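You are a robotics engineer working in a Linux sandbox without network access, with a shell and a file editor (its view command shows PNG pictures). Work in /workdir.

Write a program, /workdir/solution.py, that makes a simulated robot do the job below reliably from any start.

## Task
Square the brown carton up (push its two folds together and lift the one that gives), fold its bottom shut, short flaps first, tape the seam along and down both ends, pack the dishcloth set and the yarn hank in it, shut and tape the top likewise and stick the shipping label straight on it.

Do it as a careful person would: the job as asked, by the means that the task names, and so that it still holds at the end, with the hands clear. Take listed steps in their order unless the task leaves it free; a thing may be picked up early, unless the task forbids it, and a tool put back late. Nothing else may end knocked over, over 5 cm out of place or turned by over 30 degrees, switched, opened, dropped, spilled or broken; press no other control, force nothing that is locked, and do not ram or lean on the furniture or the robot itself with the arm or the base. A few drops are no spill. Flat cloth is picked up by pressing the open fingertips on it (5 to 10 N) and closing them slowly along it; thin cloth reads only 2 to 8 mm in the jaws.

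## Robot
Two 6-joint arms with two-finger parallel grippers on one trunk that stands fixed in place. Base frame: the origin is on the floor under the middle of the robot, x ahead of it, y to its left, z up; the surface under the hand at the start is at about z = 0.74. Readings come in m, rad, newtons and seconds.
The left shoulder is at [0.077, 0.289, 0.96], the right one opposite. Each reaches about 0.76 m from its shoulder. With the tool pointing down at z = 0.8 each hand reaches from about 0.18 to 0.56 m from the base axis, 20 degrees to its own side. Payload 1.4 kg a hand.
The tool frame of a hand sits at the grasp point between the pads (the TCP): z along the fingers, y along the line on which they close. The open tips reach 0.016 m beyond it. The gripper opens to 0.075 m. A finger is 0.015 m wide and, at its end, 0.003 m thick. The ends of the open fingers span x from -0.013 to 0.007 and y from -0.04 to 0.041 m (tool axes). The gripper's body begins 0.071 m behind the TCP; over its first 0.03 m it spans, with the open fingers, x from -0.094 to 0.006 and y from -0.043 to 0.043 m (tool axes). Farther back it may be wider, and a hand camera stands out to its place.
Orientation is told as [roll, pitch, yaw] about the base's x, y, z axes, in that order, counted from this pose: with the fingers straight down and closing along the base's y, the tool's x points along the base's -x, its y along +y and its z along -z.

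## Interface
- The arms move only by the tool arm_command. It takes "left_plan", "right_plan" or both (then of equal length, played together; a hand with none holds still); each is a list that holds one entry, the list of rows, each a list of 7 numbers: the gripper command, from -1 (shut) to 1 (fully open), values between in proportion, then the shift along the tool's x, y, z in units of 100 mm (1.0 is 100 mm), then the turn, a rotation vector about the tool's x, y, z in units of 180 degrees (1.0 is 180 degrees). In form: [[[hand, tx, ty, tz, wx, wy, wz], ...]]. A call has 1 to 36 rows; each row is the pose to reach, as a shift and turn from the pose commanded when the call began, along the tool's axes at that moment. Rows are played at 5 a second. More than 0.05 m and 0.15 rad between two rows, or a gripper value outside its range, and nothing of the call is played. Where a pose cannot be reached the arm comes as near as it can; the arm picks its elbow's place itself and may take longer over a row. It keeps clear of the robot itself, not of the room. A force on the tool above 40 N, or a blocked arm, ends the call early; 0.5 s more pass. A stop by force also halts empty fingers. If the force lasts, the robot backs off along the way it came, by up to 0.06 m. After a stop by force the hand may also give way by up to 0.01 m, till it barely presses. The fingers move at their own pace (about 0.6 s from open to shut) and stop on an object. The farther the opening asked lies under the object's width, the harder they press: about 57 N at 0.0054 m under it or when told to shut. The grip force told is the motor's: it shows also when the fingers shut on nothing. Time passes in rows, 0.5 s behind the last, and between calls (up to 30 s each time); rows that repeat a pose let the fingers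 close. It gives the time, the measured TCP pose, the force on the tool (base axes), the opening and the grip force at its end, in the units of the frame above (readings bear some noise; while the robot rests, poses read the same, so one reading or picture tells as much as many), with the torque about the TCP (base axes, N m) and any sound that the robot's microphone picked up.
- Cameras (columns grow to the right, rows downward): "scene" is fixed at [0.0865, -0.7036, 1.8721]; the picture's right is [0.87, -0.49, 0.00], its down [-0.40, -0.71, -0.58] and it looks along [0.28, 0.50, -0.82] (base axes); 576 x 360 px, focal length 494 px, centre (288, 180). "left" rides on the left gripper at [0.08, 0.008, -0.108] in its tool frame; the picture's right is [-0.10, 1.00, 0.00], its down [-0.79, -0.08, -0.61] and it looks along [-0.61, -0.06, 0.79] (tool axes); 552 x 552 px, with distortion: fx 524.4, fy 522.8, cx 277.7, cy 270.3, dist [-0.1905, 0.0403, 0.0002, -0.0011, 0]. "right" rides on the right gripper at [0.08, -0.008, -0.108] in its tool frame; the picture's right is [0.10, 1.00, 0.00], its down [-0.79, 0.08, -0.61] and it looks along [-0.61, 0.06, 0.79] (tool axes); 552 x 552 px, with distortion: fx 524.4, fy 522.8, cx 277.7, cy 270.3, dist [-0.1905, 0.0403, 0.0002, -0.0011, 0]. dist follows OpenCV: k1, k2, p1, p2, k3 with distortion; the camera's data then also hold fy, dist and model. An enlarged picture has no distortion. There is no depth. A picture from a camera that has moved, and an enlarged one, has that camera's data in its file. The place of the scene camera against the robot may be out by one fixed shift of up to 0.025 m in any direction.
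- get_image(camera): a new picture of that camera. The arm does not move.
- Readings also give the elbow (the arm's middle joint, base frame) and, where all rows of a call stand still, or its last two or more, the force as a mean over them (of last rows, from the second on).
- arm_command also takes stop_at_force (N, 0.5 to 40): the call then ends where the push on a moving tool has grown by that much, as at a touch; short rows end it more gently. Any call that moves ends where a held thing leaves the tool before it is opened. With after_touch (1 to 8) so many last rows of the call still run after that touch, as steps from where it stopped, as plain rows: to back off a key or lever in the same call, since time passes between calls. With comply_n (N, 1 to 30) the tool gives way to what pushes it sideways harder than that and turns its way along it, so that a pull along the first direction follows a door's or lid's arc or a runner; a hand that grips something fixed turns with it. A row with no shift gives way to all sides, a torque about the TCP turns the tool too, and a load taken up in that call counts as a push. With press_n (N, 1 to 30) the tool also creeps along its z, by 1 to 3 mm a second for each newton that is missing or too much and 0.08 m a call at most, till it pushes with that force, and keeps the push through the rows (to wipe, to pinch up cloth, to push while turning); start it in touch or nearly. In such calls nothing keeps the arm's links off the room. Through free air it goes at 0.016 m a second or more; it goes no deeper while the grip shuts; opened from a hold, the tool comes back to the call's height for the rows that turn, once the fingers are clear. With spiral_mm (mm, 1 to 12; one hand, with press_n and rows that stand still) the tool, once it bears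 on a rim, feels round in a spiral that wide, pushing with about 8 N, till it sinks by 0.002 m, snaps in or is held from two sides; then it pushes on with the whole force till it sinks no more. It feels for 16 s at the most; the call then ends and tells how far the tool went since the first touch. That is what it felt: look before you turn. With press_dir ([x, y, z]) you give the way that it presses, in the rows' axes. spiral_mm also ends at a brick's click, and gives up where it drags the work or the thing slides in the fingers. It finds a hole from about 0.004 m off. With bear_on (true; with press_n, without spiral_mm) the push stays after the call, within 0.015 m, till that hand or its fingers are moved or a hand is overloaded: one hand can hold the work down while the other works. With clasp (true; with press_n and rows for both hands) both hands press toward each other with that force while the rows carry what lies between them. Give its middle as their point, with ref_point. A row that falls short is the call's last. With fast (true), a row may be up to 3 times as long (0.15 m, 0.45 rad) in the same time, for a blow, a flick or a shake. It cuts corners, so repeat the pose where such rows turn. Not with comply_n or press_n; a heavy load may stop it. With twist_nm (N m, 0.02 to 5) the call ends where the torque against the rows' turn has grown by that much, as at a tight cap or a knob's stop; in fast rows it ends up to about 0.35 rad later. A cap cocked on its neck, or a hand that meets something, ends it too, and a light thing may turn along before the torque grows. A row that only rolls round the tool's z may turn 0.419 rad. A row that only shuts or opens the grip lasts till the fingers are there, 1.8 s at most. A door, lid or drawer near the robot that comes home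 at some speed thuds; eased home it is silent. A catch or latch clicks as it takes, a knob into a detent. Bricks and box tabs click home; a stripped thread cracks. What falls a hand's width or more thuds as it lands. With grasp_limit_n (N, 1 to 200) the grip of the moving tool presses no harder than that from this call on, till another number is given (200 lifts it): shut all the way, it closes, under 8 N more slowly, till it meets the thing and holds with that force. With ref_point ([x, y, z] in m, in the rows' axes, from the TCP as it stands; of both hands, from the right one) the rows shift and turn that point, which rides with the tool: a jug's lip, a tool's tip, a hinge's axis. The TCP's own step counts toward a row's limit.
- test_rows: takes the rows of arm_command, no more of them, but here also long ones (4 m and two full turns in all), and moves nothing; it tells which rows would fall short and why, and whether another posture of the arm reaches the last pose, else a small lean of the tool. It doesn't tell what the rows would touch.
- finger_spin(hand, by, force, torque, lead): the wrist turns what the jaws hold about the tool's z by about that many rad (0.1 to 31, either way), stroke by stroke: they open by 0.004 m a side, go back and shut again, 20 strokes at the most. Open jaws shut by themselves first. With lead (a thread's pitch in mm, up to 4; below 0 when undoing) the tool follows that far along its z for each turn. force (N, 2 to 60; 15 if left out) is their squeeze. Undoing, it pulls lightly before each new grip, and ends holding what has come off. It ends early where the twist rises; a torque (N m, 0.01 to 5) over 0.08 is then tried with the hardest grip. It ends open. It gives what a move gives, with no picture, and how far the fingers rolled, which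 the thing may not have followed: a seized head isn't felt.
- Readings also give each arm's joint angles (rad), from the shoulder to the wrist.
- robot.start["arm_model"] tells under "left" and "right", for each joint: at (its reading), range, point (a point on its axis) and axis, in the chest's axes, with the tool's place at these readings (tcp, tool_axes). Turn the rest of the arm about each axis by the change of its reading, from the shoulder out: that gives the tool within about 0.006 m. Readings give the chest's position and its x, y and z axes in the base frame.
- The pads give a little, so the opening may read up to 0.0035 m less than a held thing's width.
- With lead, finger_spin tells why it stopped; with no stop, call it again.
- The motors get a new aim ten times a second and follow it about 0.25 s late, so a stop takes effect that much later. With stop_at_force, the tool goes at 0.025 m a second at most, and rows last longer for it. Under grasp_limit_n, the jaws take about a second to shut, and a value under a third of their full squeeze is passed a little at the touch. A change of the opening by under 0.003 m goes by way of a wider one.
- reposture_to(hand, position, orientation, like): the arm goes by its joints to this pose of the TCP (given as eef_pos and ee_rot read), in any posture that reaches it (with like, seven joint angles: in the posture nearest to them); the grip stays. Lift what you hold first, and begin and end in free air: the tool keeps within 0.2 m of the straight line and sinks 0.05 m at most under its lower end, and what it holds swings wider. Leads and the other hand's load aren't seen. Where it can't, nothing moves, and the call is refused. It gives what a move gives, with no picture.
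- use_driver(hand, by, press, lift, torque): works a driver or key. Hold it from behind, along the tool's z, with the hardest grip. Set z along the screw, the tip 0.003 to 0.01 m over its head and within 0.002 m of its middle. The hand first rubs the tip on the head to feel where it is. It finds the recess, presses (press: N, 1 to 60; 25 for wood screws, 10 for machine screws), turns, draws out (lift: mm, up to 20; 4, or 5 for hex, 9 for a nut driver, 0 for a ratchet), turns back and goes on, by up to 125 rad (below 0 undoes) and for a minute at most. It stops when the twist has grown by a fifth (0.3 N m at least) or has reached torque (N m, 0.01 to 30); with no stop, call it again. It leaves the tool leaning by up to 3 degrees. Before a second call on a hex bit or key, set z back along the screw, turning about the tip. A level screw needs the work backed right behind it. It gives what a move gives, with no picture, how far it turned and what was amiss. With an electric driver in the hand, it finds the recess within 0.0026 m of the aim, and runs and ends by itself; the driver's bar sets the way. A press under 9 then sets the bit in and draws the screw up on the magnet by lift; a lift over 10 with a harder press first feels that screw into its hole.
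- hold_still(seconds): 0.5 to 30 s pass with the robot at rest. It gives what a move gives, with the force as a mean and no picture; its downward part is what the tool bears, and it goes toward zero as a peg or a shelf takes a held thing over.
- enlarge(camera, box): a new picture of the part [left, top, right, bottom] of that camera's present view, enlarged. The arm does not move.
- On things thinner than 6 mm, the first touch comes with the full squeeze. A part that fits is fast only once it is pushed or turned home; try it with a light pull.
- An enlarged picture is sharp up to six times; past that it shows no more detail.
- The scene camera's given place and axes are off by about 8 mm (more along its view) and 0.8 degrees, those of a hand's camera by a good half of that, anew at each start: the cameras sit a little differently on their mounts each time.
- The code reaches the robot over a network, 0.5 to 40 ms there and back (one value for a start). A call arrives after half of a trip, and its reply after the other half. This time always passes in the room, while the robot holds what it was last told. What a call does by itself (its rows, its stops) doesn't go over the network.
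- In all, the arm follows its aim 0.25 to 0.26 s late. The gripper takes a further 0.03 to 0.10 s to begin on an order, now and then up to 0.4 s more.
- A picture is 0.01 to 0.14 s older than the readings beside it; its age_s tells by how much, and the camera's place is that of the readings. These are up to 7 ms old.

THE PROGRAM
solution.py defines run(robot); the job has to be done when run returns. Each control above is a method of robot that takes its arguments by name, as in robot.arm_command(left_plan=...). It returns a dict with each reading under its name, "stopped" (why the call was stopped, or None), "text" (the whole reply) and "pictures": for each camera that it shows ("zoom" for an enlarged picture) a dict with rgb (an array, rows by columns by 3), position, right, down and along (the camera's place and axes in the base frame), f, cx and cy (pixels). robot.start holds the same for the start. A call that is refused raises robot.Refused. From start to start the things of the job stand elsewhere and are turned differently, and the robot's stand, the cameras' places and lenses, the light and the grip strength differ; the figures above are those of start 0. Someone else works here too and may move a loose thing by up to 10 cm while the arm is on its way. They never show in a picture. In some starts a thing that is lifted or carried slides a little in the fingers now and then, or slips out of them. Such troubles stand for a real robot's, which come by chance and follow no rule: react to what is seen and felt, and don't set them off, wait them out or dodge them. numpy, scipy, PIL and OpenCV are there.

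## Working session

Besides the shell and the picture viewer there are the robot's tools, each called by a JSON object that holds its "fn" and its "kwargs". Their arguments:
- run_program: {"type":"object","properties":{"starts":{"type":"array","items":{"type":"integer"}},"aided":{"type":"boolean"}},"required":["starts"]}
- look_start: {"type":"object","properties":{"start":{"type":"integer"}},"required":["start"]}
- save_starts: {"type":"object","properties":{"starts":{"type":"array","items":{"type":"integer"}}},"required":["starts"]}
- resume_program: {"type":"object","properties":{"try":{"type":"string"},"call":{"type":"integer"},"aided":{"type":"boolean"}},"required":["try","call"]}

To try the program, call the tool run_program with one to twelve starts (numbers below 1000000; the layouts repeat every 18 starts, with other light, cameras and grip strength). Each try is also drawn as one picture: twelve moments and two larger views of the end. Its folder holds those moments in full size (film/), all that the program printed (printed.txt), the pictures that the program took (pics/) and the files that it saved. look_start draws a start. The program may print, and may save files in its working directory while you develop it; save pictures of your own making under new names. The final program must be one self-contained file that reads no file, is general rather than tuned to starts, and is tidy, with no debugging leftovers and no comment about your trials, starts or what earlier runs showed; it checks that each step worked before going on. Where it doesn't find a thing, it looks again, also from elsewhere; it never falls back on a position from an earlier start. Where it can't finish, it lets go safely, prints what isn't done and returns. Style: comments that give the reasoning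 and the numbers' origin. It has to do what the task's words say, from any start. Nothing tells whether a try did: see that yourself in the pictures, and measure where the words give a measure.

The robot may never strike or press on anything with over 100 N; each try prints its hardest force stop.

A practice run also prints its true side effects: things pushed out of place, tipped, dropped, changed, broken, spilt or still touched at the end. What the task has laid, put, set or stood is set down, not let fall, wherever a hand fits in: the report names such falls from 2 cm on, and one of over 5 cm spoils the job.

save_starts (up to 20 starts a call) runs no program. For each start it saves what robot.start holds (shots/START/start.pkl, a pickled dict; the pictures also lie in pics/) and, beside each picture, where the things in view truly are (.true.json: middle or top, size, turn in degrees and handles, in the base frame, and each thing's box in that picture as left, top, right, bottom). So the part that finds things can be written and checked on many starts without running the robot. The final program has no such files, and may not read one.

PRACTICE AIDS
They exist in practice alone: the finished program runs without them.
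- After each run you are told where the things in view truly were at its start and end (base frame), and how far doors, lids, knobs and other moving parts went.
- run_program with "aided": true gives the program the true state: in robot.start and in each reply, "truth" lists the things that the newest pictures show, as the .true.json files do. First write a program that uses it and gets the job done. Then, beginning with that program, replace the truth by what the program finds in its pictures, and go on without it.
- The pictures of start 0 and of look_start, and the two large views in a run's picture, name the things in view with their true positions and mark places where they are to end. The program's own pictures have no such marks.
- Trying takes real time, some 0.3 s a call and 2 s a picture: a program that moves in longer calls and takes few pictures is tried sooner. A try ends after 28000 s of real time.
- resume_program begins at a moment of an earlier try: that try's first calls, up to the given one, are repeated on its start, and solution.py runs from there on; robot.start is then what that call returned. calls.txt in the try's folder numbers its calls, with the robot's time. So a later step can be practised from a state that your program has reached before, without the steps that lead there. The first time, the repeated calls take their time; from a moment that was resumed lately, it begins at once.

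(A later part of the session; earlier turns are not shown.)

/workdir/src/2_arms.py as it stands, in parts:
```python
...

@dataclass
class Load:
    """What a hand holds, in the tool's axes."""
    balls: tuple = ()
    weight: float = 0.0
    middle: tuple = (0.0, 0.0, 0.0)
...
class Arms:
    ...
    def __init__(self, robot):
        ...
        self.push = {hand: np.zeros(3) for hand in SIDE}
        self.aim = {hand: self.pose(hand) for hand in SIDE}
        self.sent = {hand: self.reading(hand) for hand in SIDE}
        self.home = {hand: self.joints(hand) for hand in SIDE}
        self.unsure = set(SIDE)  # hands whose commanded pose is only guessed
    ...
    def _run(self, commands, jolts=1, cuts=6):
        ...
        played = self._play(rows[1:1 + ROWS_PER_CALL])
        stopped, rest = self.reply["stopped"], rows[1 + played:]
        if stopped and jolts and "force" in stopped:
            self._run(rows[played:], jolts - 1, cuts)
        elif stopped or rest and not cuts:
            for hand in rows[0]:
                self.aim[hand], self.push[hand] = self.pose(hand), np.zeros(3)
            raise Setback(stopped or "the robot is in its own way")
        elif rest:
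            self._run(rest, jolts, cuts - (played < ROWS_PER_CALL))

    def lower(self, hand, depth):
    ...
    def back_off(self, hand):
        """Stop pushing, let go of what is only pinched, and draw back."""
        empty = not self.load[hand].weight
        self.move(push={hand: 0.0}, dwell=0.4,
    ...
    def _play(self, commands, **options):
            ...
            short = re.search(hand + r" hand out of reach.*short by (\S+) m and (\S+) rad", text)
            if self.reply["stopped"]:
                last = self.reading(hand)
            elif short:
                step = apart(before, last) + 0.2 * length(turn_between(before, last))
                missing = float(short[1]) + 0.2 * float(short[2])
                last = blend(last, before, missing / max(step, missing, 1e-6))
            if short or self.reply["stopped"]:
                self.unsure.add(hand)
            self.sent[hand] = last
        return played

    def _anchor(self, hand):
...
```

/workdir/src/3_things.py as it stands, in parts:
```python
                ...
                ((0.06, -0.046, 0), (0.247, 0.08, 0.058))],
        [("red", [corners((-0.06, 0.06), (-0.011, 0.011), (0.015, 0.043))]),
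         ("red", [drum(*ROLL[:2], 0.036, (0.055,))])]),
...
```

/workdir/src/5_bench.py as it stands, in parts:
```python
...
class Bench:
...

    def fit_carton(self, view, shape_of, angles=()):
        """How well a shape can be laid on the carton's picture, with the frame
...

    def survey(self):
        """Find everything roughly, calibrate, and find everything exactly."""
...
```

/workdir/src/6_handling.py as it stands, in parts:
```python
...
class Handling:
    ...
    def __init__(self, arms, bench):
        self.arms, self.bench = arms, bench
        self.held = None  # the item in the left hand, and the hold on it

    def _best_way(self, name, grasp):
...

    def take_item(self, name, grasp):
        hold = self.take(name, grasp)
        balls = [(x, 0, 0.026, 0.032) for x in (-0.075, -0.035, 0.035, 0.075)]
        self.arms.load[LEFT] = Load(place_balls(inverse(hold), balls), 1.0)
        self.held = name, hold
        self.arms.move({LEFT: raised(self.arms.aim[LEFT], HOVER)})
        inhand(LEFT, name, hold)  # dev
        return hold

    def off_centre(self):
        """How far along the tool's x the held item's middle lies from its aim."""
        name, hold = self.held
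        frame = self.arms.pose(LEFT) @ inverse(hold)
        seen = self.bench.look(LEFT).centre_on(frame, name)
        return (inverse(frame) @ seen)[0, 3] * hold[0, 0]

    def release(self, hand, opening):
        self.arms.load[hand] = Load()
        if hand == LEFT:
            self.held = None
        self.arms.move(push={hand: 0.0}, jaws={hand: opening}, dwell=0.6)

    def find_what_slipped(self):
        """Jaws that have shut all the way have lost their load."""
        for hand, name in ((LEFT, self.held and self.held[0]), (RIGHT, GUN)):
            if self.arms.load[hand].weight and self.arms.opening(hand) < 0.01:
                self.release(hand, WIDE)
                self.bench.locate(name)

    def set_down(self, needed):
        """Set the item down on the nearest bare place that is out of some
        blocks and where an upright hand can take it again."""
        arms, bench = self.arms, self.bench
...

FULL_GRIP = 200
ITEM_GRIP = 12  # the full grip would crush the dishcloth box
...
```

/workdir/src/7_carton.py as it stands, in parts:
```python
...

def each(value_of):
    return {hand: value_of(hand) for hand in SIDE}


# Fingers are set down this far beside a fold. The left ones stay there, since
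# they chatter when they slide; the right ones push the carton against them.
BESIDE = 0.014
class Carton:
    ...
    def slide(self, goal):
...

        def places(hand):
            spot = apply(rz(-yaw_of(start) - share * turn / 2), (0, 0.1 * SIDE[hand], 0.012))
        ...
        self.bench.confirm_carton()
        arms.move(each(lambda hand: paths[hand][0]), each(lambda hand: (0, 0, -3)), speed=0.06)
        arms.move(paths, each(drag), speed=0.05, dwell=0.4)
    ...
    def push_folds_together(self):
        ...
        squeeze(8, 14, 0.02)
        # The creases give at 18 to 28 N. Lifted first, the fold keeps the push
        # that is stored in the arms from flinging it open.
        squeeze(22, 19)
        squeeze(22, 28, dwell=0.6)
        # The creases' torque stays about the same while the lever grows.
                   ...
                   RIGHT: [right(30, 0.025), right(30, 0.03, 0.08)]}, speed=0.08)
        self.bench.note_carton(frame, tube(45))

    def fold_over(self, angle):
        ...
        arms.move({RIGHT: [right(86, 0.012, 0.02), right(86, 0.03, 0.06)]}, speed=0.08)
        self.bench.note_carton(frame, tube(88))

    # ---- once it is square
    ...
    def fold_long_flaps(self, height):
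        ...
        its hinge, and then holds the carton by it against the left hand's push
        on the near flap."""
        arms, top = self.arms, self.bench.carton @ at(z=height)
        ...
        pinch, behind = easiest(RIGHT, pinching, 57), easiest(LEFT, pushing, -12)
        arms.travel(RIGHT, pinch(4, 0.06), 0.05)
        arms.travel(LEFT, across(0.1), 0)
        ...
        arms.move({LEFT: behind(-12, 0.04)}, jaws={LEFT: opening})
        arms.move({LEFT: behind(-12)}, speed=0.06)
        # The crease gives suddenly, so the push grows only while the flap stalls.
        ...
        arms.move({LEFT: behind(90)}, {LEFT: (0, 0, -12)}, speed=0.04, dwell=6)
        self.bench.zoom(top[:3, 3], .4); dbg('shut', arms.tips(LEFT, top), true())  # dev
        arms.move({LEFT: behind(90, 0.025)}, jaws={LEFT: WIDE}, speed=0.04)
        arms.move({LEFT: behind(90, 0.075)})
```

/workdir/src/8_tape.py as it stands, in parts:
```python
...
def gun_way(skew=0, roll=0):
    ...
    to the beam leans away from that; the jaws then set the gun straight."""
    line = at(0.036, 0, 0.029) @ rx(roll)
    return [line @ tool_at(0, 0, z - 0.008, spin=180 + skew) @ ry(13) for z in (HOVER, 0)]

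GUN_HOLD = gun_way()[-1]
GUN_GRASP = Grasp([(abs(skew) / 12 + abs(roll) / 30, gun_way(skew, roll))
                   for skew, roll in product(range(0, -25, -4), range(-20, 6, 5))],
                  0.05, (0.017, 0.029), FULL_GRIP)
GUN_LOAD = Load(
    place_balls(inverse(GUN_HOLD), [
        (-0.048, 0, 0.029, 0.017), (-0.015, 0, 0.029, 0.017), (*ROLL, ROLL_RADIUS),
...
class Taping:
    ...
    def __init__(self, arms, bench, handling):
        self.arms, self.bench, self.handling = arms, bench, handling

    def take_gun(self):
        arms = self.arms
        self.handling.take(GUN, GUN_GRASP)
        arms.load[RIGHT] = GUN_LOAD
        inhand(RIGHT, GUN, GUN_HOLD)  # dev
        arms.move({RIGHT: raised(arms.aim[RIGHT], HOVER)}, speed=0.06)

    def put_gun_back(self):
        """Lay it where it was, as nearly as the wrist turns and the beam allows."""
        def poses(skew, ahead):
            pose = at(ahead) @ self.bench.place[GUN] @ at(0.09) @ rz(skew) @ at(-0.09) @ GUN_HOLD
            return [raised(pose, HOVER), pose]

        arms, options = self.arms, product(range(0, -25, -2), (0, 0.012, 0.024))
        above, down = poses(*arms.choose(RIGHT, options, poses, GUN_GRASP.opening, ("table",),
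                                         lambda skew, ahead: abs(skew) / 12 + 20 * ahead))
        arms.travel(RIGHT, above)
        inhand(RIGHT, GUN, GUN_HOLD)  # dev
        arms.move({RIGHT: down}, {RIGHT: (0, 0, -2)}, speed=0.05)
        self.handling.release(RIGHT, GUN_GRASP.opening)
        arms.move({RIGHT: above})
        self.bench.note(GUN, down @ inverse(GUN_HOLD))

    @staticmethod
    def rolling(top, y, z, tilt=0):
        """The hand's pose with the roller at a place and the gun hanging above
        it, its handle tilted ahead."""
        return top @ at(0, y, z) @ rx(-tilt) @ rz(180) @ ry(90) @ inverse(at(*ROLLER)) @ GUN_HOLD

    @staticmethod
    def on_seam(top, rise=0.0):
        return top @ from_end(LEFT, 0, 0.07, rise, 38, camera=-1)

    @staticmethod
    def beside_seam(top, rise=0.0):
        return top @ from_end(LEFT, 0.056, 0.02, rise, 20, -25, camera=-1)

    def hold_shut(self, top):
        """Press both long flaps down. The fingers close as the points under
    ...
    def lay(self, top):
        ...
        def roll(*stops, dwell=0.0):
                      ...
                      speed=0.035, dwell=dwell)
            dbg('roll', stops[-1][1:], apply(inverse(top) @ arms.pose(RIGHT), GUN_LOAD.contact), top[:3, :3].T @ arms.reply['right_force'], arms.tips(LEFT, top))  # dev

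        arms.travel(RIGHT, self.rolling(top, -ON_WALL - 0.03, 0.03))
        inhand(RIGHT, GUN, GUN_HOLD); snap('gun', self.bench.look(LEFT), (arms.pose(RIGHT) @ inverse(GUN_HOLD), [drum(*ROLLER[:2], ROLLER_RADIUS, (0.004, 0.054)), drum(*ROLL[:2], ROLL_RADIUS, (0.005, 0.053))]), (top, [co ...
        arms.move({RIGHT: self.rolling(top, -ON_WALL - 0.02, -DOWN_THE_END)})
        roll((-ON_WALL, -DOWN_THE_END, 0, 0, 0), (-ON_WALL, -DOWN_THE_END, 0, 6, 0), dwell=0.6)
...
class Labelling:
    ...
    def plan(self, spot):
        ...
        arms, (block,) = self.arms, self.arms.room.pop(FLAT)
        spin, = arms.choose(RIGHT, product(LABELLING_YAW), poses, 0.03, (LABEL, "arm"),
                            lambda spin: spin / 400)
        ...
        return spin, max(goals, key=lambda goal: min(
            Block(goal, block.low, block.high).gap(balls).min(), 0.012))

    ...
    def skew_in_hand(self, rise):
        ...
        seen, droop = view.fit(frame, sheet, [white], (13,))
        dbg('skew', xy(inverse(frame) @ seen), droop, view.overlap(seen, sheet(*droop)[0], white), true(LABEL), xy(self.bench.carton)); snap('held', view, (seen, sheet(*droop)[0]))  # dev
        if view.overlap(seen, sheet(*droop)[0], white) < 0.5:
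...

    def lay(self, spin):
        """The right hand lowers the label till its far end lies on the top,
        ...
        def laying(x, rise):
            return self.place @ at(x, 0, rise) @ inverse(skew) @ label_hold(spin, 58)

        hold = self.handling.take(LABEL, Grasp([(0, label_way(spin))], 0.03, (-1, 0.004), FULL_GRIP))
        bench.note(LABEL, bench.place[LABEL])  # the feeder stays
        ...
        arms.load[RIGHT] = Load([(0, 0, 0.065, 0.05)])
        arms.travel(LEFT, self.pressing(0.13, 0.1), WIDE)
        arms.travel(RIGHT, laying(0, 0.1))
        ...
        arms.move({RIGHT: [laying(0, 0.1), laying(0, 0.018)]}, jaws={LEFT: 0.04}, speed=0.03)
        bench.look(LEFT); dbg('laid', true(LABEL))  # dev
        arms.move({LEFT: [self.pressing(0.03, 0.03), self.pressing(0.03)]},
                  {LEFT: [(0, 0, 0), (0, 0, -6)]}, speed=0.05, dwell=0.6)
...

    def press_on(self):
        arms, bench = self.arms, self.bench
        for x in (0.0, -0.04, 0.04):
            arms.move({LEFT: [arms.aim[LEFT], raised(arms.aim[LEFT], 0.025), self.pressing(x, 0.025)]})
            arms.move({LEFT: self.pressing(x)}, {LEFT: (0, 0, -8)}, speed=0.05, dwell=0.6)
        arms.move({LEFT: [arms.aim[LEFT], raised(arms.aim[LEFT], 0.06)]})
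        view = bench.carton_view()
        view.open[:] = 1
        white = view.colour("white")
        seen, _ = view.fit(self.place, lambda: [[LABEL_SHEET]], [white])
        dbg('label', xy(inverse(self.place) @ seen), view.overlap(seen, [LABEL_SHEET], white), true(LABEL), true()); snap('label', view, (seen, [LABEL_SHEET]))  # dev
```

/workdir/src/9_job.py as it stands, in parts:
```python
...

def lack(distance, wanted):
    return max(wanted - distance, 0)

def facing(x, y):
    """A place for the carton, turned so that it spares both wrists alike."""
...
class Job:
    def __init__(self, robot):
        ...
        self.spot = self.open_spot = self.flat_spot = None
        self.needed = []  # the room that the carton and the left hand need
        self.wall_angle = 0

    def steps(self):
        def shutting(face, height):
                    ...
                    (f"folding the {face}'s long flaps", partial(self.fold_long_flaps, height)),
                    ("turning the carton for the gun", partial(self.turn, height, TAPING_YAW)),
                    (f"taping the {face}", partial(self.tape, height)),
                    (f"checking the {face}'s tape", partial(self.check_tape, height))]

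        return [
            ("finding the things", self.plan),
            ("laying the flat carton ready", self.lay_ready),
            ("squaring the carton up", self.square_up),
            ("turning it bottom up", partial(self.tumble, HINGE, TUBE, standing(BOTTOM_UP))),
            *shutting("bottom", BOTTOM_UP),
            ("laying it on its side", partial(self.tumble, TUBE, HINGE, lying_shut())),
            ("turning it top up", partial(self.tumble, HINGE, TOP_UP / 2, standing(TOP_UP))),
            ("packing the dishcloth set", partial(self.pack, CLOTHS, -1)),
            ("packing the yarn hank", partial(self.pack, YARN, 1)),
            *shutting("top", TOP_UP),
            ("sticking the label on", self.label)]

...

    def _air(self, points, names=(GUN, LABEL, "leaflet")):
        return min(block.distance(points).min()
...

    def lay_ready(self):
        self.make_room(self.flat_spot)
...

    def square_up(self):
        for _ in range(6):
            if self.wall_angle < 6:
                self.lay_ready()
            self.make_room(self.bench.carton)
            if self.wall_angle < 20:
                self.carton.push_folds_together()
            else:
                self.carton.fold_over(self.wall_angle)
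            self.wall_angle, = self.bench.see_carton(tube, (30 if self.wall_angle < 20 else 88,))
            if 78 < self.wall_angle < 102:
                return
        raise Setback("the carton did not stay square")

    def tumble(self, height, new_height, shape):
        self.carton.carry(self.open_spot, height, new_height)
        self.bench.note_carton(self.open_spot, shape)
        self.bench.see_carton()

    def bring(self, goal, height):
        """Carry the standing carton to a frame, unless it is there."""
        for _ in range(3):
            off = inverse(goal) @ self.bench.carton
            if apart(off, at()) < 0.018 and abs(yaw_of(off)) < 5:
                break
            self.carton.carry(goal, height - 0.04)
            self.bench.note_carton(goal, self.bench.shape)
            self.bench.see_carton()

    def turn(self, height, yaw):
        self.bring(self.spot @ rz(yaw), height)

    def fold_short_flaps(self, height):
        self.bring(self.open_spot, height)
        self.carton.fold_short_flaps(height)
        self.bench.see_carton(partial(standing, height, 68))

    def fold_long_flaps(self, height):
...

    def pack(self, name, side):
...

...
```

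```bash
cd /workdir && cat > /tmp/e.py <<'E'
from ed import *
# things
sub(3,'[corners((-0.06, 0.06), (-0.011, 0.011), (0.015, 0.043))]','[corners((-0.06, 0.07), (-0.011, 0.011), (0.015, 0.043))]')
# arms
sub(2,'''    balls: tuple = ()
''','''    name: str = ""
    balls: tuple = ()
''')
cut(2,"        stopped, rest = self.reply","        elif rest:",'''        stopped, rest = self.reply["stopped"], rows[1 + played:]
        # A stop also takes the push from a hand that was holding the work.
        holding = any(self.push[hand].any() for hand in SIDE if hand not in rows[0])
        if stopped and jolts and "force" in stopped and not holding:
            self._run(rows[played:], jolts - 1, cuts)
        elif stopped or rest and not cuts:
            for hand in SIDE if stopped else rows[0]:
                self.aim[hand], self.push[hand] = self.pose(hand), np.zeros(3)
            raise Setback(stopped or "the robot is in its own way")
''')
cut(2,'''            if self.reply["stopped"]:
                last = self.reading''',"        return played",'''            if short:
                step = apart(before, last) + 0.2 * length(turn_between(before, last))
                missing = float(short[1]) + 0.2 * float(short[2])
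                last = blend(last, before, missing / max(step, missing, 1e-6))
                self.unsure.add(hand)
            self.sent[hand] = last
        if self.reply["stopped"]:
            self.sent, self.unsure = each(self.reading), set(SIDE)
''')
sub(2,"empty = not self.load[hand].weight","empty = not self.load[hand].name")
sub(2,"self.aim = {hand: self.pose(hand) for hand in SIDE}\n        self.sent = {hand: self.reading(hand) for hand in SIDE}\n        self.home = {hand: self.joints(hand) for hand in SIDE}","self.aim, self.sent = each(self.pose), each(self.reading)\n        self.home = each(self.joints)")
sub(7,'''def each(value_of):
    return {hand: value_of(hand) for hand in SIDE}


''','')
sub(2,'''@dataclass
class Load:''','''def each(value_of):
    return {hand: value_of(hand) for hand in SIDE}


@dataclass
class Load:''')
# bench
cut(5,"    def fit_carton(","    def survey(",'''    def _fit_carton(self, view, shapes, angles=()):
        """Lay the best of some shapes (functions of angles, by name) on the
        carton's picture; returns the overlap, the frame, its name and angles."""
        board, fits = view.colour("board"), []
        # The later guesses are for a carton that has been moved.
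        for x, y in ((0, 0), (0.07, 0), (-0.07, 0), (0, 0.07), (0, -0.07)):
            for name, shape_of in shapes.items():
                frame, bent = view.fit(self.carton @ at(x, y), lambda *a: [shape_of(*a)],
                                       [board], angles)
                fits.append((view.overlap(frame, shape_of(*bent), board), frame, name, bent))
            best = max(fits, key=lambda fit: fit[0])
            if best[0] > 0.92:
                break
        dbg('carton', xy(best[1]), *best[2:], 'iou', *['%.3f' % f[0] for f in fits], true()); snap('carton', view, (best[1], shapes[best[2]](*best[3])))  # dev
        return best

    def see_carton(self, *angles, **shapes):
        """Measure where the carton is, in the shape that was last noted or in
        the best of some others; returns that shape's name and its angles."""
        shapes = shapes or {"noted": self.shape.copy}
        overlap, frame, name, bent = self._fit_carton(self.carton_view(), shapes, angles)
        if overlap < 0.82:
            raise Setback("the carton does not look as it should")
        self.note_carton(frame, shapes[name](*bent))
        return name, *bent

    def confirm_carton(self):
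        """Look past the hands, which are about to touch the carton, whether it
        has been moved while they were on their way."""
        view = self.carton_view(hands=())
        overlap = view.overlap(self.carton, self.shape, view.colour("board"))
        dbg('confirm %.2f' % overlap, 'seen %.2f' % view.judge(self.carton, self.shape, view.open)[0])  # dev
        if overlap < 0.88 and view.judge(self.carton, self.shape, view.open)[0] > 0.45:
            better, frame, *_ = self._fit_carton(view, {"noted": self.shape.copy})
            if better > max(overlap + 0.06, 0.85) and apart(frame, self.carton) > 0.012:
                raise Setback("the carton has been moved")

''')
# handling
sub(6,'''        self.held = None  # the item in the left hand, and the hold on it
''','''        self.hold = None  # the left hand's pose in the frame of the item in it
''')
cut(6,"    def take_item(","    def set_down(",'''    def take_item(self, name, grasp):
        arms, self.hold = self.arms, self.take(name, grasp)
        balls = [(x, 0, 0.026, 0.032) for x in (-0.075, -0.035, 0.035, 0.075)]
        arms.load[LEFT] = Load(name, place_balls(inverse(self.hold), balls), 1.0)
        # An end that lies under the robot's beam is drawn out first.
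        ends = apply(self.bench.place[name], corners(*zip(*THINGS[name].blocks[0])))
        out = at(max(BEAM.high[0] + 0.01 - ends[:, 0].min(), 0)) @ arms.aim[LEFT]
        arms.move({LEFT: [raised(out, 0.008), raised(out, HOVER)]}, speed=0.08)
        inhand(LEFT, name, self.hold)  # dev

    def off_centre(self, name):
        """How far along the tool's x the held item's middle lies from its aim."""
        frame = self.arms.pose(LEFT) @ inverse(self.hold)
        seen = self.bench.look(LEFT).centre_on(frame, name)
        return (inverse(frame) @ seen)[0, 3] * self.hold[0, 0]

    def release(self, hand, opening):
        self.arms.load[hand] = Load()
        self.arms.move(push={hand: 0.0}, jaws={hand: opening}, dwell=0.6)

    def find_what_slipped(self):
        """Jaws that have shut all the way have lost their load. Unless that was
        in the carton, it lies on the table again."""
        arms = self.arms
        for hand, load in list(arms.load.items()):
            if load.weight and arms.opening(hand) < 0.01:
                self.release(hand, WIDE)
                x, y, _ = abs(arms.tips(hand, self.bench.carton))
                if hand == RIGHT or x > HINGE or y > END:
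                    self.bench.locate(load.name)

''')
sub(6,"        name, hold = self.held\n","        name, hold = arms.load[LEFT].name, self.hold\n")
cut(6,"    def pack(self, name, side):","FULL_GRIP = 200",'''    def _in_carton(self, z, side=0.0):
        """The hand with an item at a height over the carton's floor, toward its
        near (-1) or its far (1) wall. The hand is too broad to stand upright
        there, so it leans to the middle. High up, the wrist only gets there if
        the fingers point outward."""
        pose = self.bench.carton @ tool_at(0.034 * side, 0, item_way()[-1][2, 3] + z,
                                           lean=14 * side, spin=-90)
        pivot = at(*pose[:3, 3]) @ rz(bearing(LEFT, pose[:3, 3]))
        tilted = pivot @ ry(-np.arange(0, 26, 2)) @ inverse(pivot) @ pose
        return tilted[np.minimum(self.arms.solve(LEFT, tilted)[1], 0.06).argmax()]

    def pack(self, name, side):
        """Lay an item along a long wall of the carton."""
        arms, bench = self.arms, self.bench
        self.take_item(name, UPRIGHT_GRASP)
        way = [self._in_carton(z, share * side) for z, share in (
            (OVER_FLAPS, 0), (0.15, 0), (0.115, 0.2), (0.06, 1), (0.012, 1))]
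        arms.travel(LEFT, way[0])
        bench.confirm_carton()
        inhand(LEFT, name, self.hold)  # dev
        off = self.off_centre(name)
        dbg('off', off)  # dev
        if abs(off) > 0.018:  # the hand would then not fit in beside the end wall
            raise Setback(f"the {name} has slid in the fingers")
        way = way @ at(-off)
        arms.move({LEFT: way}, speed=0.06)
        arms.move(push={LEFT: (0, 0, -2)}, dwell=0.2)
        dbg('pack', arms.tips(LEFT, bench.carton), arms.opening(LEFT), true(name), true())  # dev
        self.release(LEFT, min(arms.opening(LEFT) + 0.012, WIDE))
        arms.move({LEFT: way[::-1]}, speed=0.08)

    def packed(self, side):
        """Whether something hides the board along a long wall of the carton."""
        self.arms.travel(LEFT, self._in_carton(OVER_FLAPS), WIDE)
        view, lying = self.bench.look(LEFT), self.bench.carton @ at(0.04 * side, 0, 0.055)
        patch = [corners((-0.02, 0.02), (-0.08, 0.08), (0,))]
        dbg('packed', view.judge(lying, patch, view.colour("board"))); snap('packed', view, (lying, patch))  # dev
        return view.judge(lying, patch, view.colour("board"))[1] < 0.6


OVER_FLAPS = TOP_UP + FLAP + 0.035
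''')
# carton
cut(7,"        def places(hand):","        arms.move(each(lambda hand: paths[hand][0])",'''        def spot(hand, ahead, aside):
            return apply(rz(-yaw_of(start) - share * turn / 2), (ahead, aside * SIDE[hand], 0.012))

        def poses(hand, ahead, aside, lean):
            places = [apply(blend(start, end, s), spot(hand, ahead, aside))
                      for s in np.linspace(0, 1, 6)]
            return np.array([tips_at(*place, heading=bearing(hand, places[3]), lean=lean)
                             for place in places])

        def drag(hand):
            """Pressed with 3 N, the carton takes 2 N a hand to slide."""
            ways = np.gradient(paths[hand][:, :3, 3], axis=0)
            return 2 * ways / (length(ways)[:, None] + 0.0005) + (0, 0, -3)

        paths = {}
        for hand in SIDE:
            options = [option for option in product((0, 0.03, 0.06), (0.1, 0.13), range(0, 41, 5))
                       if abs(spot(hand, *option[:2])[0]) < TUBE - 0.02]
            paths[hand] = poses(hand, *arms.choose(
                hand, options, partial(poses, hand), 0, (FLAT, "table", "arm"),
                lambda ahead, aside, lean: 6 * (ahead - aside) + abs(lean - 15) / 100))
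            arms.travel(hand, raised(paths[hand][0], 0.05), 0)
''')
sub(7,"The creases give at 18 to 28 N.","The creases give at about 20 N.")
sub(7,"squeeze(22, 28, dwell=0.6)","squeeze(22, 26)")
sub(7,"def fold_long_flaps(self, height):","def fold_long_flaps(self, height, begun):")
sub(7,'''        on the near flap."""''','''        on the near flap. If this has been begun before, the far flap is found
        half folded, and it keeps the short flaps down itself."""''')
cut(7,"        arms.travel(RIGHT, pinch(4, 0.06), 0.05)","        arms.move({LEFT: behind(-12)}, speed=0.06)",'''
        def grip():
            arms.shut(RIGHT, FULL_GRIP)
            dbg('pinch', arms.reply['left_force'], arms.opening(RIGHT), arms.tips(LEFT, top), true())  # dev
            if not 0.001 < arms.opening(RIGHT) < 0.01:
                raise Setback("the fingers missed the far flap")

        arms.travel(RIGHT, pinch(40 if begun else 4, 0.06), 0.05)
        arms.travel(LEFT, behind(-12, 0.04) if begun else across(0.1), 0)
        self.bench.confirm_carton()
        if begun:
            arms.move({RIGHT: pinch(40)}, speed=0.05)
            grip()
            arms.move({RIGHT: [pinch(56), pinch(72)]}, {RIGHT: (0, 0, -4)}, speed=0.04)
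        else:
            # A short flap that stands up by more than 7 degrees jams the long ones.
            arms.move({LEFT: across(0.03), RIGHT: pinch(4, 0.05)}, speed=0.08)
            arms.move({LEFT: across(-0.006), RIGHT: pinch(4)}, {LEFT: (0, 0, -4.5)},
                      speed=0.05, dwell=0.2)
            grip()
            arms.move({RIGHT: [pinch(18), pinch(33)]}, {RIGHT: (0, 0, -3)}, speed=0.04)
            arms.move({LEFT: [across(0.04), across(0.095)], RIGHT: [pinch(42), pinch(72)]},
                      {RIGHT: (0, 0, -4)}, speed=0.06)
        arms.move({LEFT: behind(-12, 0.04)}, jaws={LEFT: opening})
''')
sub(7,"self.bench.zoom(top[:3, 3], .4); dbg('shut'","dbg('shut'")
sub(7,"        arms.move({LEFT: behind(90, 0.025)}, jaws","        shut = arms.tips(LEFT, top)[2] < 0.02\n        arms.move({LEFT: behind(90, 0.025)}, jaws")
sub(7,"        arms.move({LEFT: behind(90, 0.075)})",'''        arms.move({LEFT: behind(90, 0.075)})
        if not shut:
            raise Setback("the near flap did not go down flat")''')
# tape
sub(8,"line = at(0.036, 0, 0.029)","line = at(0.038, 0, 0.029)")
sub(8,"GUN_LOAD = Load(\n    place_balls","GUN_LOAD = Load(\n    GUN, place_balls")
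cut(8,'''        self.arms, self.bench, self.handling = arms, bench, handling

    def take_gun''','''    @staticmethod
    def rolling''','''        self.arms, self.bench, self.handling = arms, bench, handling
        self.home, self.borrowed = at(), False  # the gun's

    def gun_at_home(self):
        off = inverse(self.home @ GUN_MIDDLE) @ self.bench.place[GUN] @ GUN_MIDDLE
        return apart(off, at()) < 0.04 and abs(yaw_of(off)) < 28

    def take_gun(self):
        """Taken from the side, the gun may sit crooked. It is then laid down
        a little clearer of the beam and taken again."""
        arms = self.arms
        for last in (False, True):
            hold = self.handling.take(GUN, GUN_GRASP)
            if not (self.borrowed or self.gun_at_home()):
                self.home = self.bench.place[GUN]
            arms.load[RIGHT], self.borrowed = GUN_LOAD, True
            inhand(RIGHT, GUN, GUN_HOLD)  # dev
            arms.move({RIGHT: raised(arms.aim[RIGHT], HOVER)}, speed=0.06)
            if last or abs(hold[1, 2]) < 0.2:
                break
            self.put_gun_back()

    def put_gun_back(self):
        """Lay it where it was, as nearly as the wrist turns and the beam allows."""
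        def poses(skew, ahead):
            frame = at(ahead) @ self.home @ GUN_MIDDLE @ rz(skew) @ inverse(GUN_MIDDLE)
            return [raised(frame @ GUN_HOLD, z) for z in (HOVER, 0)]

        arms, options = self.arms, product(range(0, -23, -2), (0, 0.014, 0.028))
        above, down = poses(*arms.choose(RIGHT, options, poses, GUN_GRASP.opening, ("table",),
                                         lambda skew, ahead: abs(skew) / 12 + 20 * ahead))
        arms.travel(RIGHT, above)
        inhand(RIGHT, GUN, GUN_HOLD)  # dev
        arms.move({RIGHT: down}, {RIGHT: (0, 0, -2)}, speed=0.05)
        self.handling.release(RIGHT, GUN_GRASP.opening)
        self.bench.note(GUN, down @ inverse(GUN_HOLD))
        arms.move({RIGHT: above})

    def return_gun(self):
        for _ in range(3):
            if self.arms.load[RIGHT].name == GUN:
                self.put_gun_back()
            self.handling.line_up(GUN, GUN_GRASP)
            if self.gun_at_home():
                self.borrowed = False
                return
            self.take_gun()
        raise Setback("the gun does not lie where it was")

''')
sub(8,"GUN_HOLD = gun_way()[-1]\n","GUN_HOLD, GUN_MIDDLE = gun_way()[-1], at(0.094, 0.017)\n")
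sub(8,"arms.tips(LEFT, top))  # dev\n\n        arms.travel(RIGHT, self.rolling",'''arms.tips(LEFT, top))  # dev
            if apart(arms.pose(RIGHT), arms.aim[RIGHT]) > 0.022:
                raise Setback("the roller did not meet the carton where it should")

        arms.travel(RIGHT, self.rolling''')
cut(8,"        dbg('skew'","    def lay(self, spin):",'''        off = inverse(frame) @ seen
        dbg('skew', xy(off), droop, view.judge(seen, sheet(*droop)[0], white), true(LABEL), xy(self.bench.carton)); snap('held', view, (seen, sheet(*droop)[0]))  # dev
        if view.judge(seen, sheet(*droop)[0], white)[1] < 0.5:
            raise Setback("the label is not in the fingers")
        # A turn of under 3 degrees is within what the picture can tell.
        return pads @ rz(yaw_of(off) * (abs(yaw_of(off)) > 3)) @ inverse(pads)

    def take(self):
        arms, bench = self.arms, self.bench
        grasp = Grasp([(0, label_way(self.spin))], 0.03, (-1, 0.004), FULL_GRIP)
        hold = self.handling.take(LABEL, grasp)
        bench.note(LABEL, bench.place[LABEL])  # the feeder stays
        arms.move({RIGHT: bench.place[LABEL] @ at(-0.02, 0, 0.1) @ hold}, speed=0.05)
        arms.load[RIGHT] = Load(LABEL, [(0, 0, 0.065, 0.05)])

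''')
sub(8,"    def lay(self, spin):","    def lay(self):")
sub(8,"label_hold(spin, 58)","label_hold(self.spin, 58)")
cut(8,"        hold = self.handling.take(LABEL, Grasp(","        arms.travel(LEFT, self.pressing(0.13","")
sub(8,"        bench.look(LEFT); dbg('laid', true(LABEL))  # dev\n","")
sub(8,'''        self.arms, self.bench, self.handling = arms, bench, handling

    def plan(self, spot):
        """Which way round to hold the label, and where near a spot the carton
        has to stand for that, out of the hand's way to the feeder."""''','''        self.arms, self.bench, self.handling = arms, bench, handling
        self.spin = None

    def plan(self, spot):
        """Choose which way round to hold the label. Returns where near a spot
        the carton has to stand for that, out of the hand's way to the feeder."""''')
cut(8,"        spin, = arms.choose(RIGHT, product(LABELLING_YAW)","            Block(goal, block.low",'''        self.spin, = arms.choose(RIGHT, product(LABELLING_YAW), poses, 0.03, (LABEL, "arm"),
                                 lambda spin: spin / 400)
        arms.room[FLAT] = [block]
        balls = arms.bulk(RIGHT, joints_of(RIGHT, poses(self.spin))[0], 0.03)
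        goals = [at(y=y) @ spot @ rz(LABELLING_YAW[self.spin]) for y in np.arange(0, 0.09, 0.02)]
        return max(goals, key=lambda goal: min(
''')
cut(8,"    def press_on(self):","        dbg('label'",'''    def press_on(self):
        arms = self.arms
        for x in (0.0, -0.04, 0.04):
            arms.move({LEFT: [arms.aim[LEFT], raised(arms.aim[LEFT], 0.025)]})
            arms.travel(LEFT, self.pressing(x, 0.025), 0.04)
            arms.move({LEFT: self.pressing(x)}, {LEFT: (0, 0, -8)}, speed=0.05, dwell=0.6)
        arms.move({LEFT: [arms.aim[LEFT], raised(arms.aim[LEFT], 0.06)]})

    def straight(self):
        """Whether the label lies flat on the top, in line with its edges."""
        self.bench.stand_back(self.arms.room[FLAT][0].points(4))
        view = self.bench.zoom(self.place[:3, 3], 0.35)
        white = view.colour("white")
        seen, _ = view.fit(self.place, lambda: [[LABEL_SHEET]], [white])
        off = inverse(self.place) @ seen
''')
s=open('src/8_tape.py').read().rstrip()+'''
        return (view.judge(seen, [LABEL_SHEET], white)[1] > 0.75
                and apart(off, at()) < 0.03 and abs(yaw_of(off)) < 7)


'''
open('src/8_tape.py','w').write(s)
# job
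sub(9,"        self.wall_angle = 0\n","")
cut(9,'''                    ("turning the carton for the gun"''','''            ("packing the dishcloth set"''','''                    (f"taping the {face}", partial(self.tape, height)),
                    ("putting the gun back", self.taping.return_gun),
                    (f"checking the {face}'s tape", partial(self.check_tape, height))]

        square = partial(tube, 90)
        bottom_up, top_up = partial(standing, BOTTOM_UP), partial(standing, TOP_UP)
        taped = partial(bottom_up, 90, 90, 90)
        return [
            ("finding the things", self.plan),
            ("squaring the carton up", self.square_up),
            ("turning it bottom up", partial(self.tumble, square, HINGE, bottom_up, TUBE)),
            *shutting("bottom", BOTTOM_UP),
            ("laying it on its side", partial(self.tumble, taped, TUBE, lying_shut, HINGE)),
            ("turning it top up", partial(self.tumble, lying_shut, HINGE, top_up, TOP_UP / 2)),
''')
cut(9,'''            ("sticking the label on"''',"    def _air(",'''            ("laying the label on", self.lay_label),
            ("pressing the label on", self.press_label)]

    def attempt(self, step):
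        """Do a step. Each one begins with a look, so after a setback the hands
        only have to let go before it is done again."""
        for count in range(TRIES):
            try:
                if count:
                    self.let_go()
                return step()
            except Setback as setback:
                print("Setback:", setback)
                dbg('SETBACK', where_of(setback), setback, true())  # dev
        raise Setback("too many setbacks")

    def let_go(self):
        """Take the hands off the work and lay down what they hold."""
        for hand in (RIGHT, LEFT):
            self.arms.back_off(hand)
        self.handling.find_what_slipped()
        if self.arms.load[RIGHT].name == GUN:
            self.taping.put_gun_back()
        if self.arms.load[LEFT].name:
            self.handling.set_down(self.needed)

''')
sub(9,"def lack(distance","TRIES = 6  # for each step\n\n\ndef lack(distance")
cut(9,"    def lay_ready(self):","def run(robot):",'''    def square_up(self):
        bench, angle = self.bench, 0
        for _ in range(12):
            _, angle = bench.see_carton(max(angle, 10), tube=tube)
            if 78 < angle < 102:
                return
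            if angle < 6:
                self.make_room(self.flat_spot)
                bench.locate(FLAT)
                if not near(bench.carton, self.flat_spot):
                    self.carton.slide(self.flat_spot)
                    continue
            self.make_room(bench.carton)
            if angle < 20:
                self.carton.push_folds_together()
            else:
                self.carton.fold_over(angle)
            angle = 30 if angle < 20 else 88  # what it springs back to, roughly
        raise Setback("the carton did not stay square")

    def tumble(self, before, height, after, new_height):
        """Turn the carton head over heels, from one shape to another."""
        for _ in range(3):
            if "after" in self.bench.see_carton(before=before, after=after):
                return
            self.carton.carry(self.open_spot, height, new_height)
            self.bench.note_carton(self.open_spot, after())
        raise Setback("the carton did not turn over")

    def bring(self, goal, height, **shapes):
        """Carry the standing carton to a frame, unless it is there; returns
        which of some shapes it has."""
        for _ in range(4):
            name, = self.bench.see_carton(**shapes)
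            if near(self.bench.carton, goal):
                return name
            self.carton.carry(goal, height - 0.04)
            self.bench.note_carton(goal, self.bench.shape)
        raise Setback("the carton did not get to its place")

    def fold_short_flaps(self, height):
        shapes = {"upright": partial(standing, height), "folded": partial(standing, height, 68)}
        self.bring(self.open_spot, height, **shapes)
        self.carton.fold_short_flaps(height)
        if "folded" not in self.bench.see_carton(**shapes):
            raise Setback("the short flaps did not stay folded")

    def fold_long_flaps(self, height):
        shapes = {"upright": partial(standing, height, 68),
                  "folded": partial(standing, height, 87, 52, 52)}
        begun = self.bring(self.open_spot, height, **shapes) == "folded"
        self.carton.fold_long_flaps(height, begun)
        if "folded" not in self.bench.see_carton(**shapes):
            raise Setback("the long flaps did not stay folded")

    def tape(self, height):
        self.bring(self.spot @ rz(TAPING_YAW), height)
        top = self.bench.carton @ at(z=height)
        self.taping.hold_shut(top)
        self.taping.take_gun()
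        self.taping.lay(top)
        self.bench.note_carton(self.bench.carton, standing(height, 90, 90, 90))

    def check_tape(self, height):
        self.bring(self.spot, height)
        if not self.taping.covered(self.bench.carton @ at(z=height)):
            self.tape(height)
            self.taping.return_gun()
            raise Setback("the tape had a gap, and another strip has been laid")

    def pack(self, name, side):
        self.bring(self.open_spot, TOP_UP)
        if name in self.arms.room:
            if not self.handling.within_reach(name, UPRIGHT_GRASP):
                self.handling.take_item(name, ANY_GRASP)
                self.handling.set_down([])
            self.handling.pack(name, side)
        if not self.handling.packed(side):
            self.bench.locate(name)
            raise Setback(f"the {name} does not lie in the carton")

    def lay_label(self):
        self.bring(self.labelling.plan(self.spot), TOP_UP)
        if self.arms.load[RIGHT].name != LABEL:
            self.labelling.take()
        self.labelling.lay()

    def press_label(self):
        self.labelling.press_on()
        self.bench.see_carton()
        if not self.labelling.straight():
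            raise Setback("the label does not lie flat and straight")


''')
sub(9,"def facing(x, y):",'''def near(frame, goal):
    return apart(frame, goal) < 0.02 and abs(yaw_of(inverse(goal) @ frame)) < 6


def facing(x, y):''')
E
python3 /tmp/e.py && python3 build.py && cat > m4.py <<'E'
from lib import *
import re
S=partial
C={2:[S(tube,90),S(standing,BOTTOM_UP)],3:[S(standing,BOTTOM_UP),S(tube,90),S(standing,BOTTOM_UP,68)],4:[S(standing,BOTTOM_UP,68),S(standing,BOTTOM_UP),S(standing,BOTTOM_UP,87,52,52)],5:[S(standing,BOTTOM_UP,87,52,52),S(standing,BOTTOM_UP,68)],
8:[S(standing,BOTTOM_UP,90,90,90),lying_shut],9:[lying_shut,S(standing,BOTTOM_UP,90,90,90),S(standing,TOP_UP)],10:[S(standing,TOP_UP),lying_shut],12:[S(standing,TOP_UP),S(standing,TOP_UP,68)],13:[S(standing,TOP_UP,68),S(standing,TOP_UP),S(standing,TOP_UP,87,52,52)],14:[S(standing,TOP_UP,87,52,52),S(standing,TOP_UP,68)]}
out={}
for d in sorted(glob.glob('runs/064*')):
    last={}
    for l in open(d+'/out.txt'):
        if m:=re.search(r'STEP (\d+)',l): st=int(m[1])
        if m:=re.match(r'\[(\d+)\] carton',l): last[st]=int(m[1])
    for st,n in last.items():
        if st not in C: continue
        v=pview(f'{d}/dbg_{n:03d}_carton.pkl');b=v.colour('board');r=[]
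        for sh in C[st]:
            f,_=v.fit(v.d['frames'][0],lambda:[sh()],[b]);r.append(v.overlap(f,sh(),b))
        out.setdefault(st,[]).append('/'.join('%d'%round(100*x) for x in r))
for k in sorted(out): print(k,*out[k])
E
python3 m4.py
```

```text
UNKNOWN lastindex _play 486
UNKNOWN cost calibration 1030
2 96/76 93/57 96/78 98/63 96/74 99/56 98/80 96/85 95/76 95/71 98/78
3 98/75/90 88/66/88 96/74/90 95/72/89 97/72/89 92/64/84 97/83/92 94/71/87 96/75/90 95/75/89 98/71/88
4 97/87/88 95/71/83 97/86/86 95/78/82 97/86/87 91/69/85 97/89/87 94/74/85 96/88/88 96/83/87
5 97/83 96/73 97/85 95/73 97/87 98/73 96/81 97/84 97/86 98/86
8 98/92
9 98/93/92
10 97/93
12 96/90
13 98/89/82
14 98/82
```

```bash
cd /workdir && cat > /tmp/e.py <<'E'
from ed import *
sub(5,'''                fits.append((view.overlap(frame, shape_of(*bent), board), frame, name, bent))
''','''                # Where the picture hardly tells them apart, the noted shape wins.
                noted = np.array_equal(np.vstack(shape_of(*angles)), np.vstack(self.shape))
                overlap = view.overlap(frame, shape_of(*bent), board) - 0.025 * (not noted)
                fits.append((overlap, frame, name, bent))
''')
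sub(5,"if overlap < 0.82:","if overlap < 0.8:")
sub(9,'''the left hand need
''','''the left hand need
        self.wall_angle = 0
''')
cut(9,"        bench, angle = self.bench, 0","        raise Setback(\"the carton did not stay square",'''        for _ in range(12):
            if self.wall_angle > 20:
                _, self.wall_angle = self.bench.see_carton(self.wall_angle, tube=tube)
            if 78 < self.wall_angle < 102:
                self.bench.note_carton(self.bench.carton, tube(90))
                return
            if self.wall_angle > 20:
                self.make_room(self.bench.carton)
                self.wall_angle = self.carton.fold_over(self.wall_angle)
                continue
            self.make_room(self.flat_spot)
            self.bench.locate(FLAT)
            if near(self.bench.carton, self.flat_spot):
                self.make_room(self.bench.carton)
                self.wall_angle = 30  # it may give, even if the push ends early
                self.wall_angle = self.carton.push_folds_together()
            else:
                self.carton.slide(self.flat_spot)
''')
sub(7,"        self.bench.note_carton(frame, tube(45))\n","        return self._sprung_back(frame, 45)\n")
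sub(7,"        self.bench.note_carton(frame, tube(88))\n",'''        return self._sprung_back(frame, 88)

    def _sprung_back(self, frame, angle):
        self.bench.note_carton(frame, tube(angle))
        return angle
''')
sub(9,'''        self.carton.fold_short_flaps(height)
        if "folded" not in self.bench.see_carton(**shapes):
            raise Setback("the short flaps did not stay folded")
''','''        self.carton.fold_short_flaps(height)
        self.check_folded(shapes)
''')
sub(9,'''        if "folded" not in self.bench.see_carton(**shapes):
            raise Setback("the long flaps did not stay folded")
''','''        self.check_folded(shapes)

    def check_folded(self, shapes):
        self.bench.note_carton(self.bench.carton, shapes["folded"]())
        if "folded" not in self.bench.see_carton(**shapes):
            raise Setback("the flaps did not stay folded")
''')
sub(9,'''        shapes = {"upright": partial(standing, height, 68),
                  "folded": partial(standing, height, 87, 52, 52)}
        begun = self.bring(self.open_spot, height, **shapes) == "folded"''','''        shapes = {"upright": partial(standing, height, 68),
                  "begun": partial(standing, height, 85, 0, 40),
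                  "folded": partial(standing, height, 87, 52, 52)}
        begun = self.bring(self.open_spot, height, **shapes) != "upright"''')
E
python3 /tmp/e.py && python3 build.py && cat dry2.py dry_patch.py dry_extra.py | cut -c1-220
```

```text
UNKNOWN lastindex _play 486
UNKNOWN cost calibration 1030
"""dry2.py ck [last] : run the program from a checkpoint with ideal arms and no vision; prints choices and tight spots"""
import sys,os,glob
ck=os.path.abspath(sys.argv[1]);last=int(sys.argv[2]) if len(sys.argv)>2 else 99
src=''.join(open(f).read() for f in sorted(glob.glob('/workdir/src/[0-9]_*.py')))
for kv in os.environ.get('SUB','').split(';;'):
    if kv: a,b=kv.split('=>');assert a in src,a;src=src.replace(a,b)
src+=f"DEV0={src.count(chr(10))+1};LAST={last};WATCH=[];STATE={open(ck).read()!r}\n"+open('/workdir/dev.py').read()
d=f'/tmp/dry/{os.getpid()}';os.makedirs(d,exist_ok=True);os.chdir(d)
G={};exec(compile(src,'sol','exec'),G)
exec(open('/workdir/dry_patch.py').read(),G)
print(open('out.txt').read())
class Fake:
    class Refused(Exception): pass
    start={'stopped':None,'text':'',**{h+k:[0,0,0] for h in SIDE for k in('_force','_moment')}}
    def __getattr__(s,n):
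        def f(**k):
            rows=max([len(v[0]) for kk,v in k.items() if kk.endswith('_plan')]+[0]);return dict(s.start,t=SPY.t+rows/5+.5)
        return f
Arms.pose=lambda s,h:s.aim[h];Arms._anchor=lambda s,h:None
def _op(s,h):
    w=where()
    return .022 if 'take_gun' in w or s.load[h].weight>4 else .003 if h==RIGHT else .052
Arms.opening=_op
WORST={}
@_patch(Arms,'_command')
def _(old,s,hand,pose,push):
    r=old(s,hand,pose,push);names=[n for n,b in s.room.items() for _ in b]+['beam','arm']
    w=where().split('>');w=[x for x in w if x.split(':')[0] not in('<dictcomp>','<listcomp>','<lambda>')]
    g=s.gaps(hand,s.joints(hand),None,(FLAT,'table',CLOTHS,YARN,GUN,LABEL) if any('take' in x for x in w) else (FLAT,'table'));m=s.solve(hand,pose)[1]
    if not any('travel' in x for x in w[-1:]) and FLAT in names: g[names.index(FLAT)]=1
    k=(SPY.step,'>'.join(w[-2:]),hand);e=WORST.setdefault(k,[9,None,9,None])
    if m<e[0]: e[:2]=m,s.joints(hand).round(2)
    if g.min()<e[2]: e[2:]=g.min(),names[g.argmin()]
    return r
_dbg=dbg
def dbg(*a):
    if a[0]=='== STEP': SPY.step=a[1]
    if a[0] in('WARN','','WARN route','spots','shift') or str(a[0]).startswith('=='): _dbg(*a)
true=lambda *a:'T wall 00'
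snap=lambda *a,**k:None
class FV:
    def find(s,name,*a): return JOB.bench.place[name]
FV.settle=FV.find
Bench.look=Bench.zoom=lambda s,*a,**k:FV()
Bench.confirm_carton=lambda s:None
Bench.find_again=Bench.locate=lambda s,*a,**k:None
def _see(s,shape_of=None,angles=(),hands=SIDE):
    shape_of=shape_of or s.shape.copy
    s.carton_view(hands);s.note_carton(s.carton,shape_of(*angles));return angles
Bench.see_carton=_see
exec(open('/workdir/dry_extra.py').read()) if __import__('os').path.exists('/workdir/dry_extra.py') else 0
run(Fake())
for k,e in WORST.items():
    if e[0]<.05 or e[2]<.008: _dbg('TIGHT',*k,'spare %.2f'%e[0],e[1] if e[0]<.05 else '','gap %.3f'%e[2],e[3])
FV.centre_on=lambda s,f,n:f
FV.judge=lambda s,*a:(1,0)
FV.colour=lambda s,*a:0
inhand=lambda *a:None
Bench.carton_view=lambda s,hands=SIDE:s.stand_back(s.arms.room[FLAT][0].points(4),hands)
_steps=Job.steps
def _st(s):
    if not hasattr(s.arms,'idle'): s.arms.idle=set()
    if getattr(s,'flat_spot',None) is None: s._choose_spot();s._choose_flat_spot();dbg('spots',xy(s.spot),xy(s.open_spot),xy(s.flat_spot))
    return _steps(s)
Job.steps=_st
_steps2=Job.steps
def _st2(s):
    if len(s.arms.room['robot'])==4: del s.arms.room['robot'][:2];s._choose_spot();s._choose_flat_spot();dbg('spots',xy(s.spot),xy(s.open_spot),xy(s.flat_spot))
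    return _steps2(s)
Job.steps=_st2
Labelling.skew_in_hand=lambda s,r:at()
FV.red=FV.yellow=0;FV.sample=lambda s,i,p:np.zeros(p.shape[:2]);FV.open=np.ones(1);FV.fit=lambda s,f,*a:(f,0);FV.overlap=lambda s,*a:1
Bench.carton_view=lambda s,hands=SIDE:(s.stand_back(s.arms.room[FLAT][0].points(4),hands),FV())[1]
```

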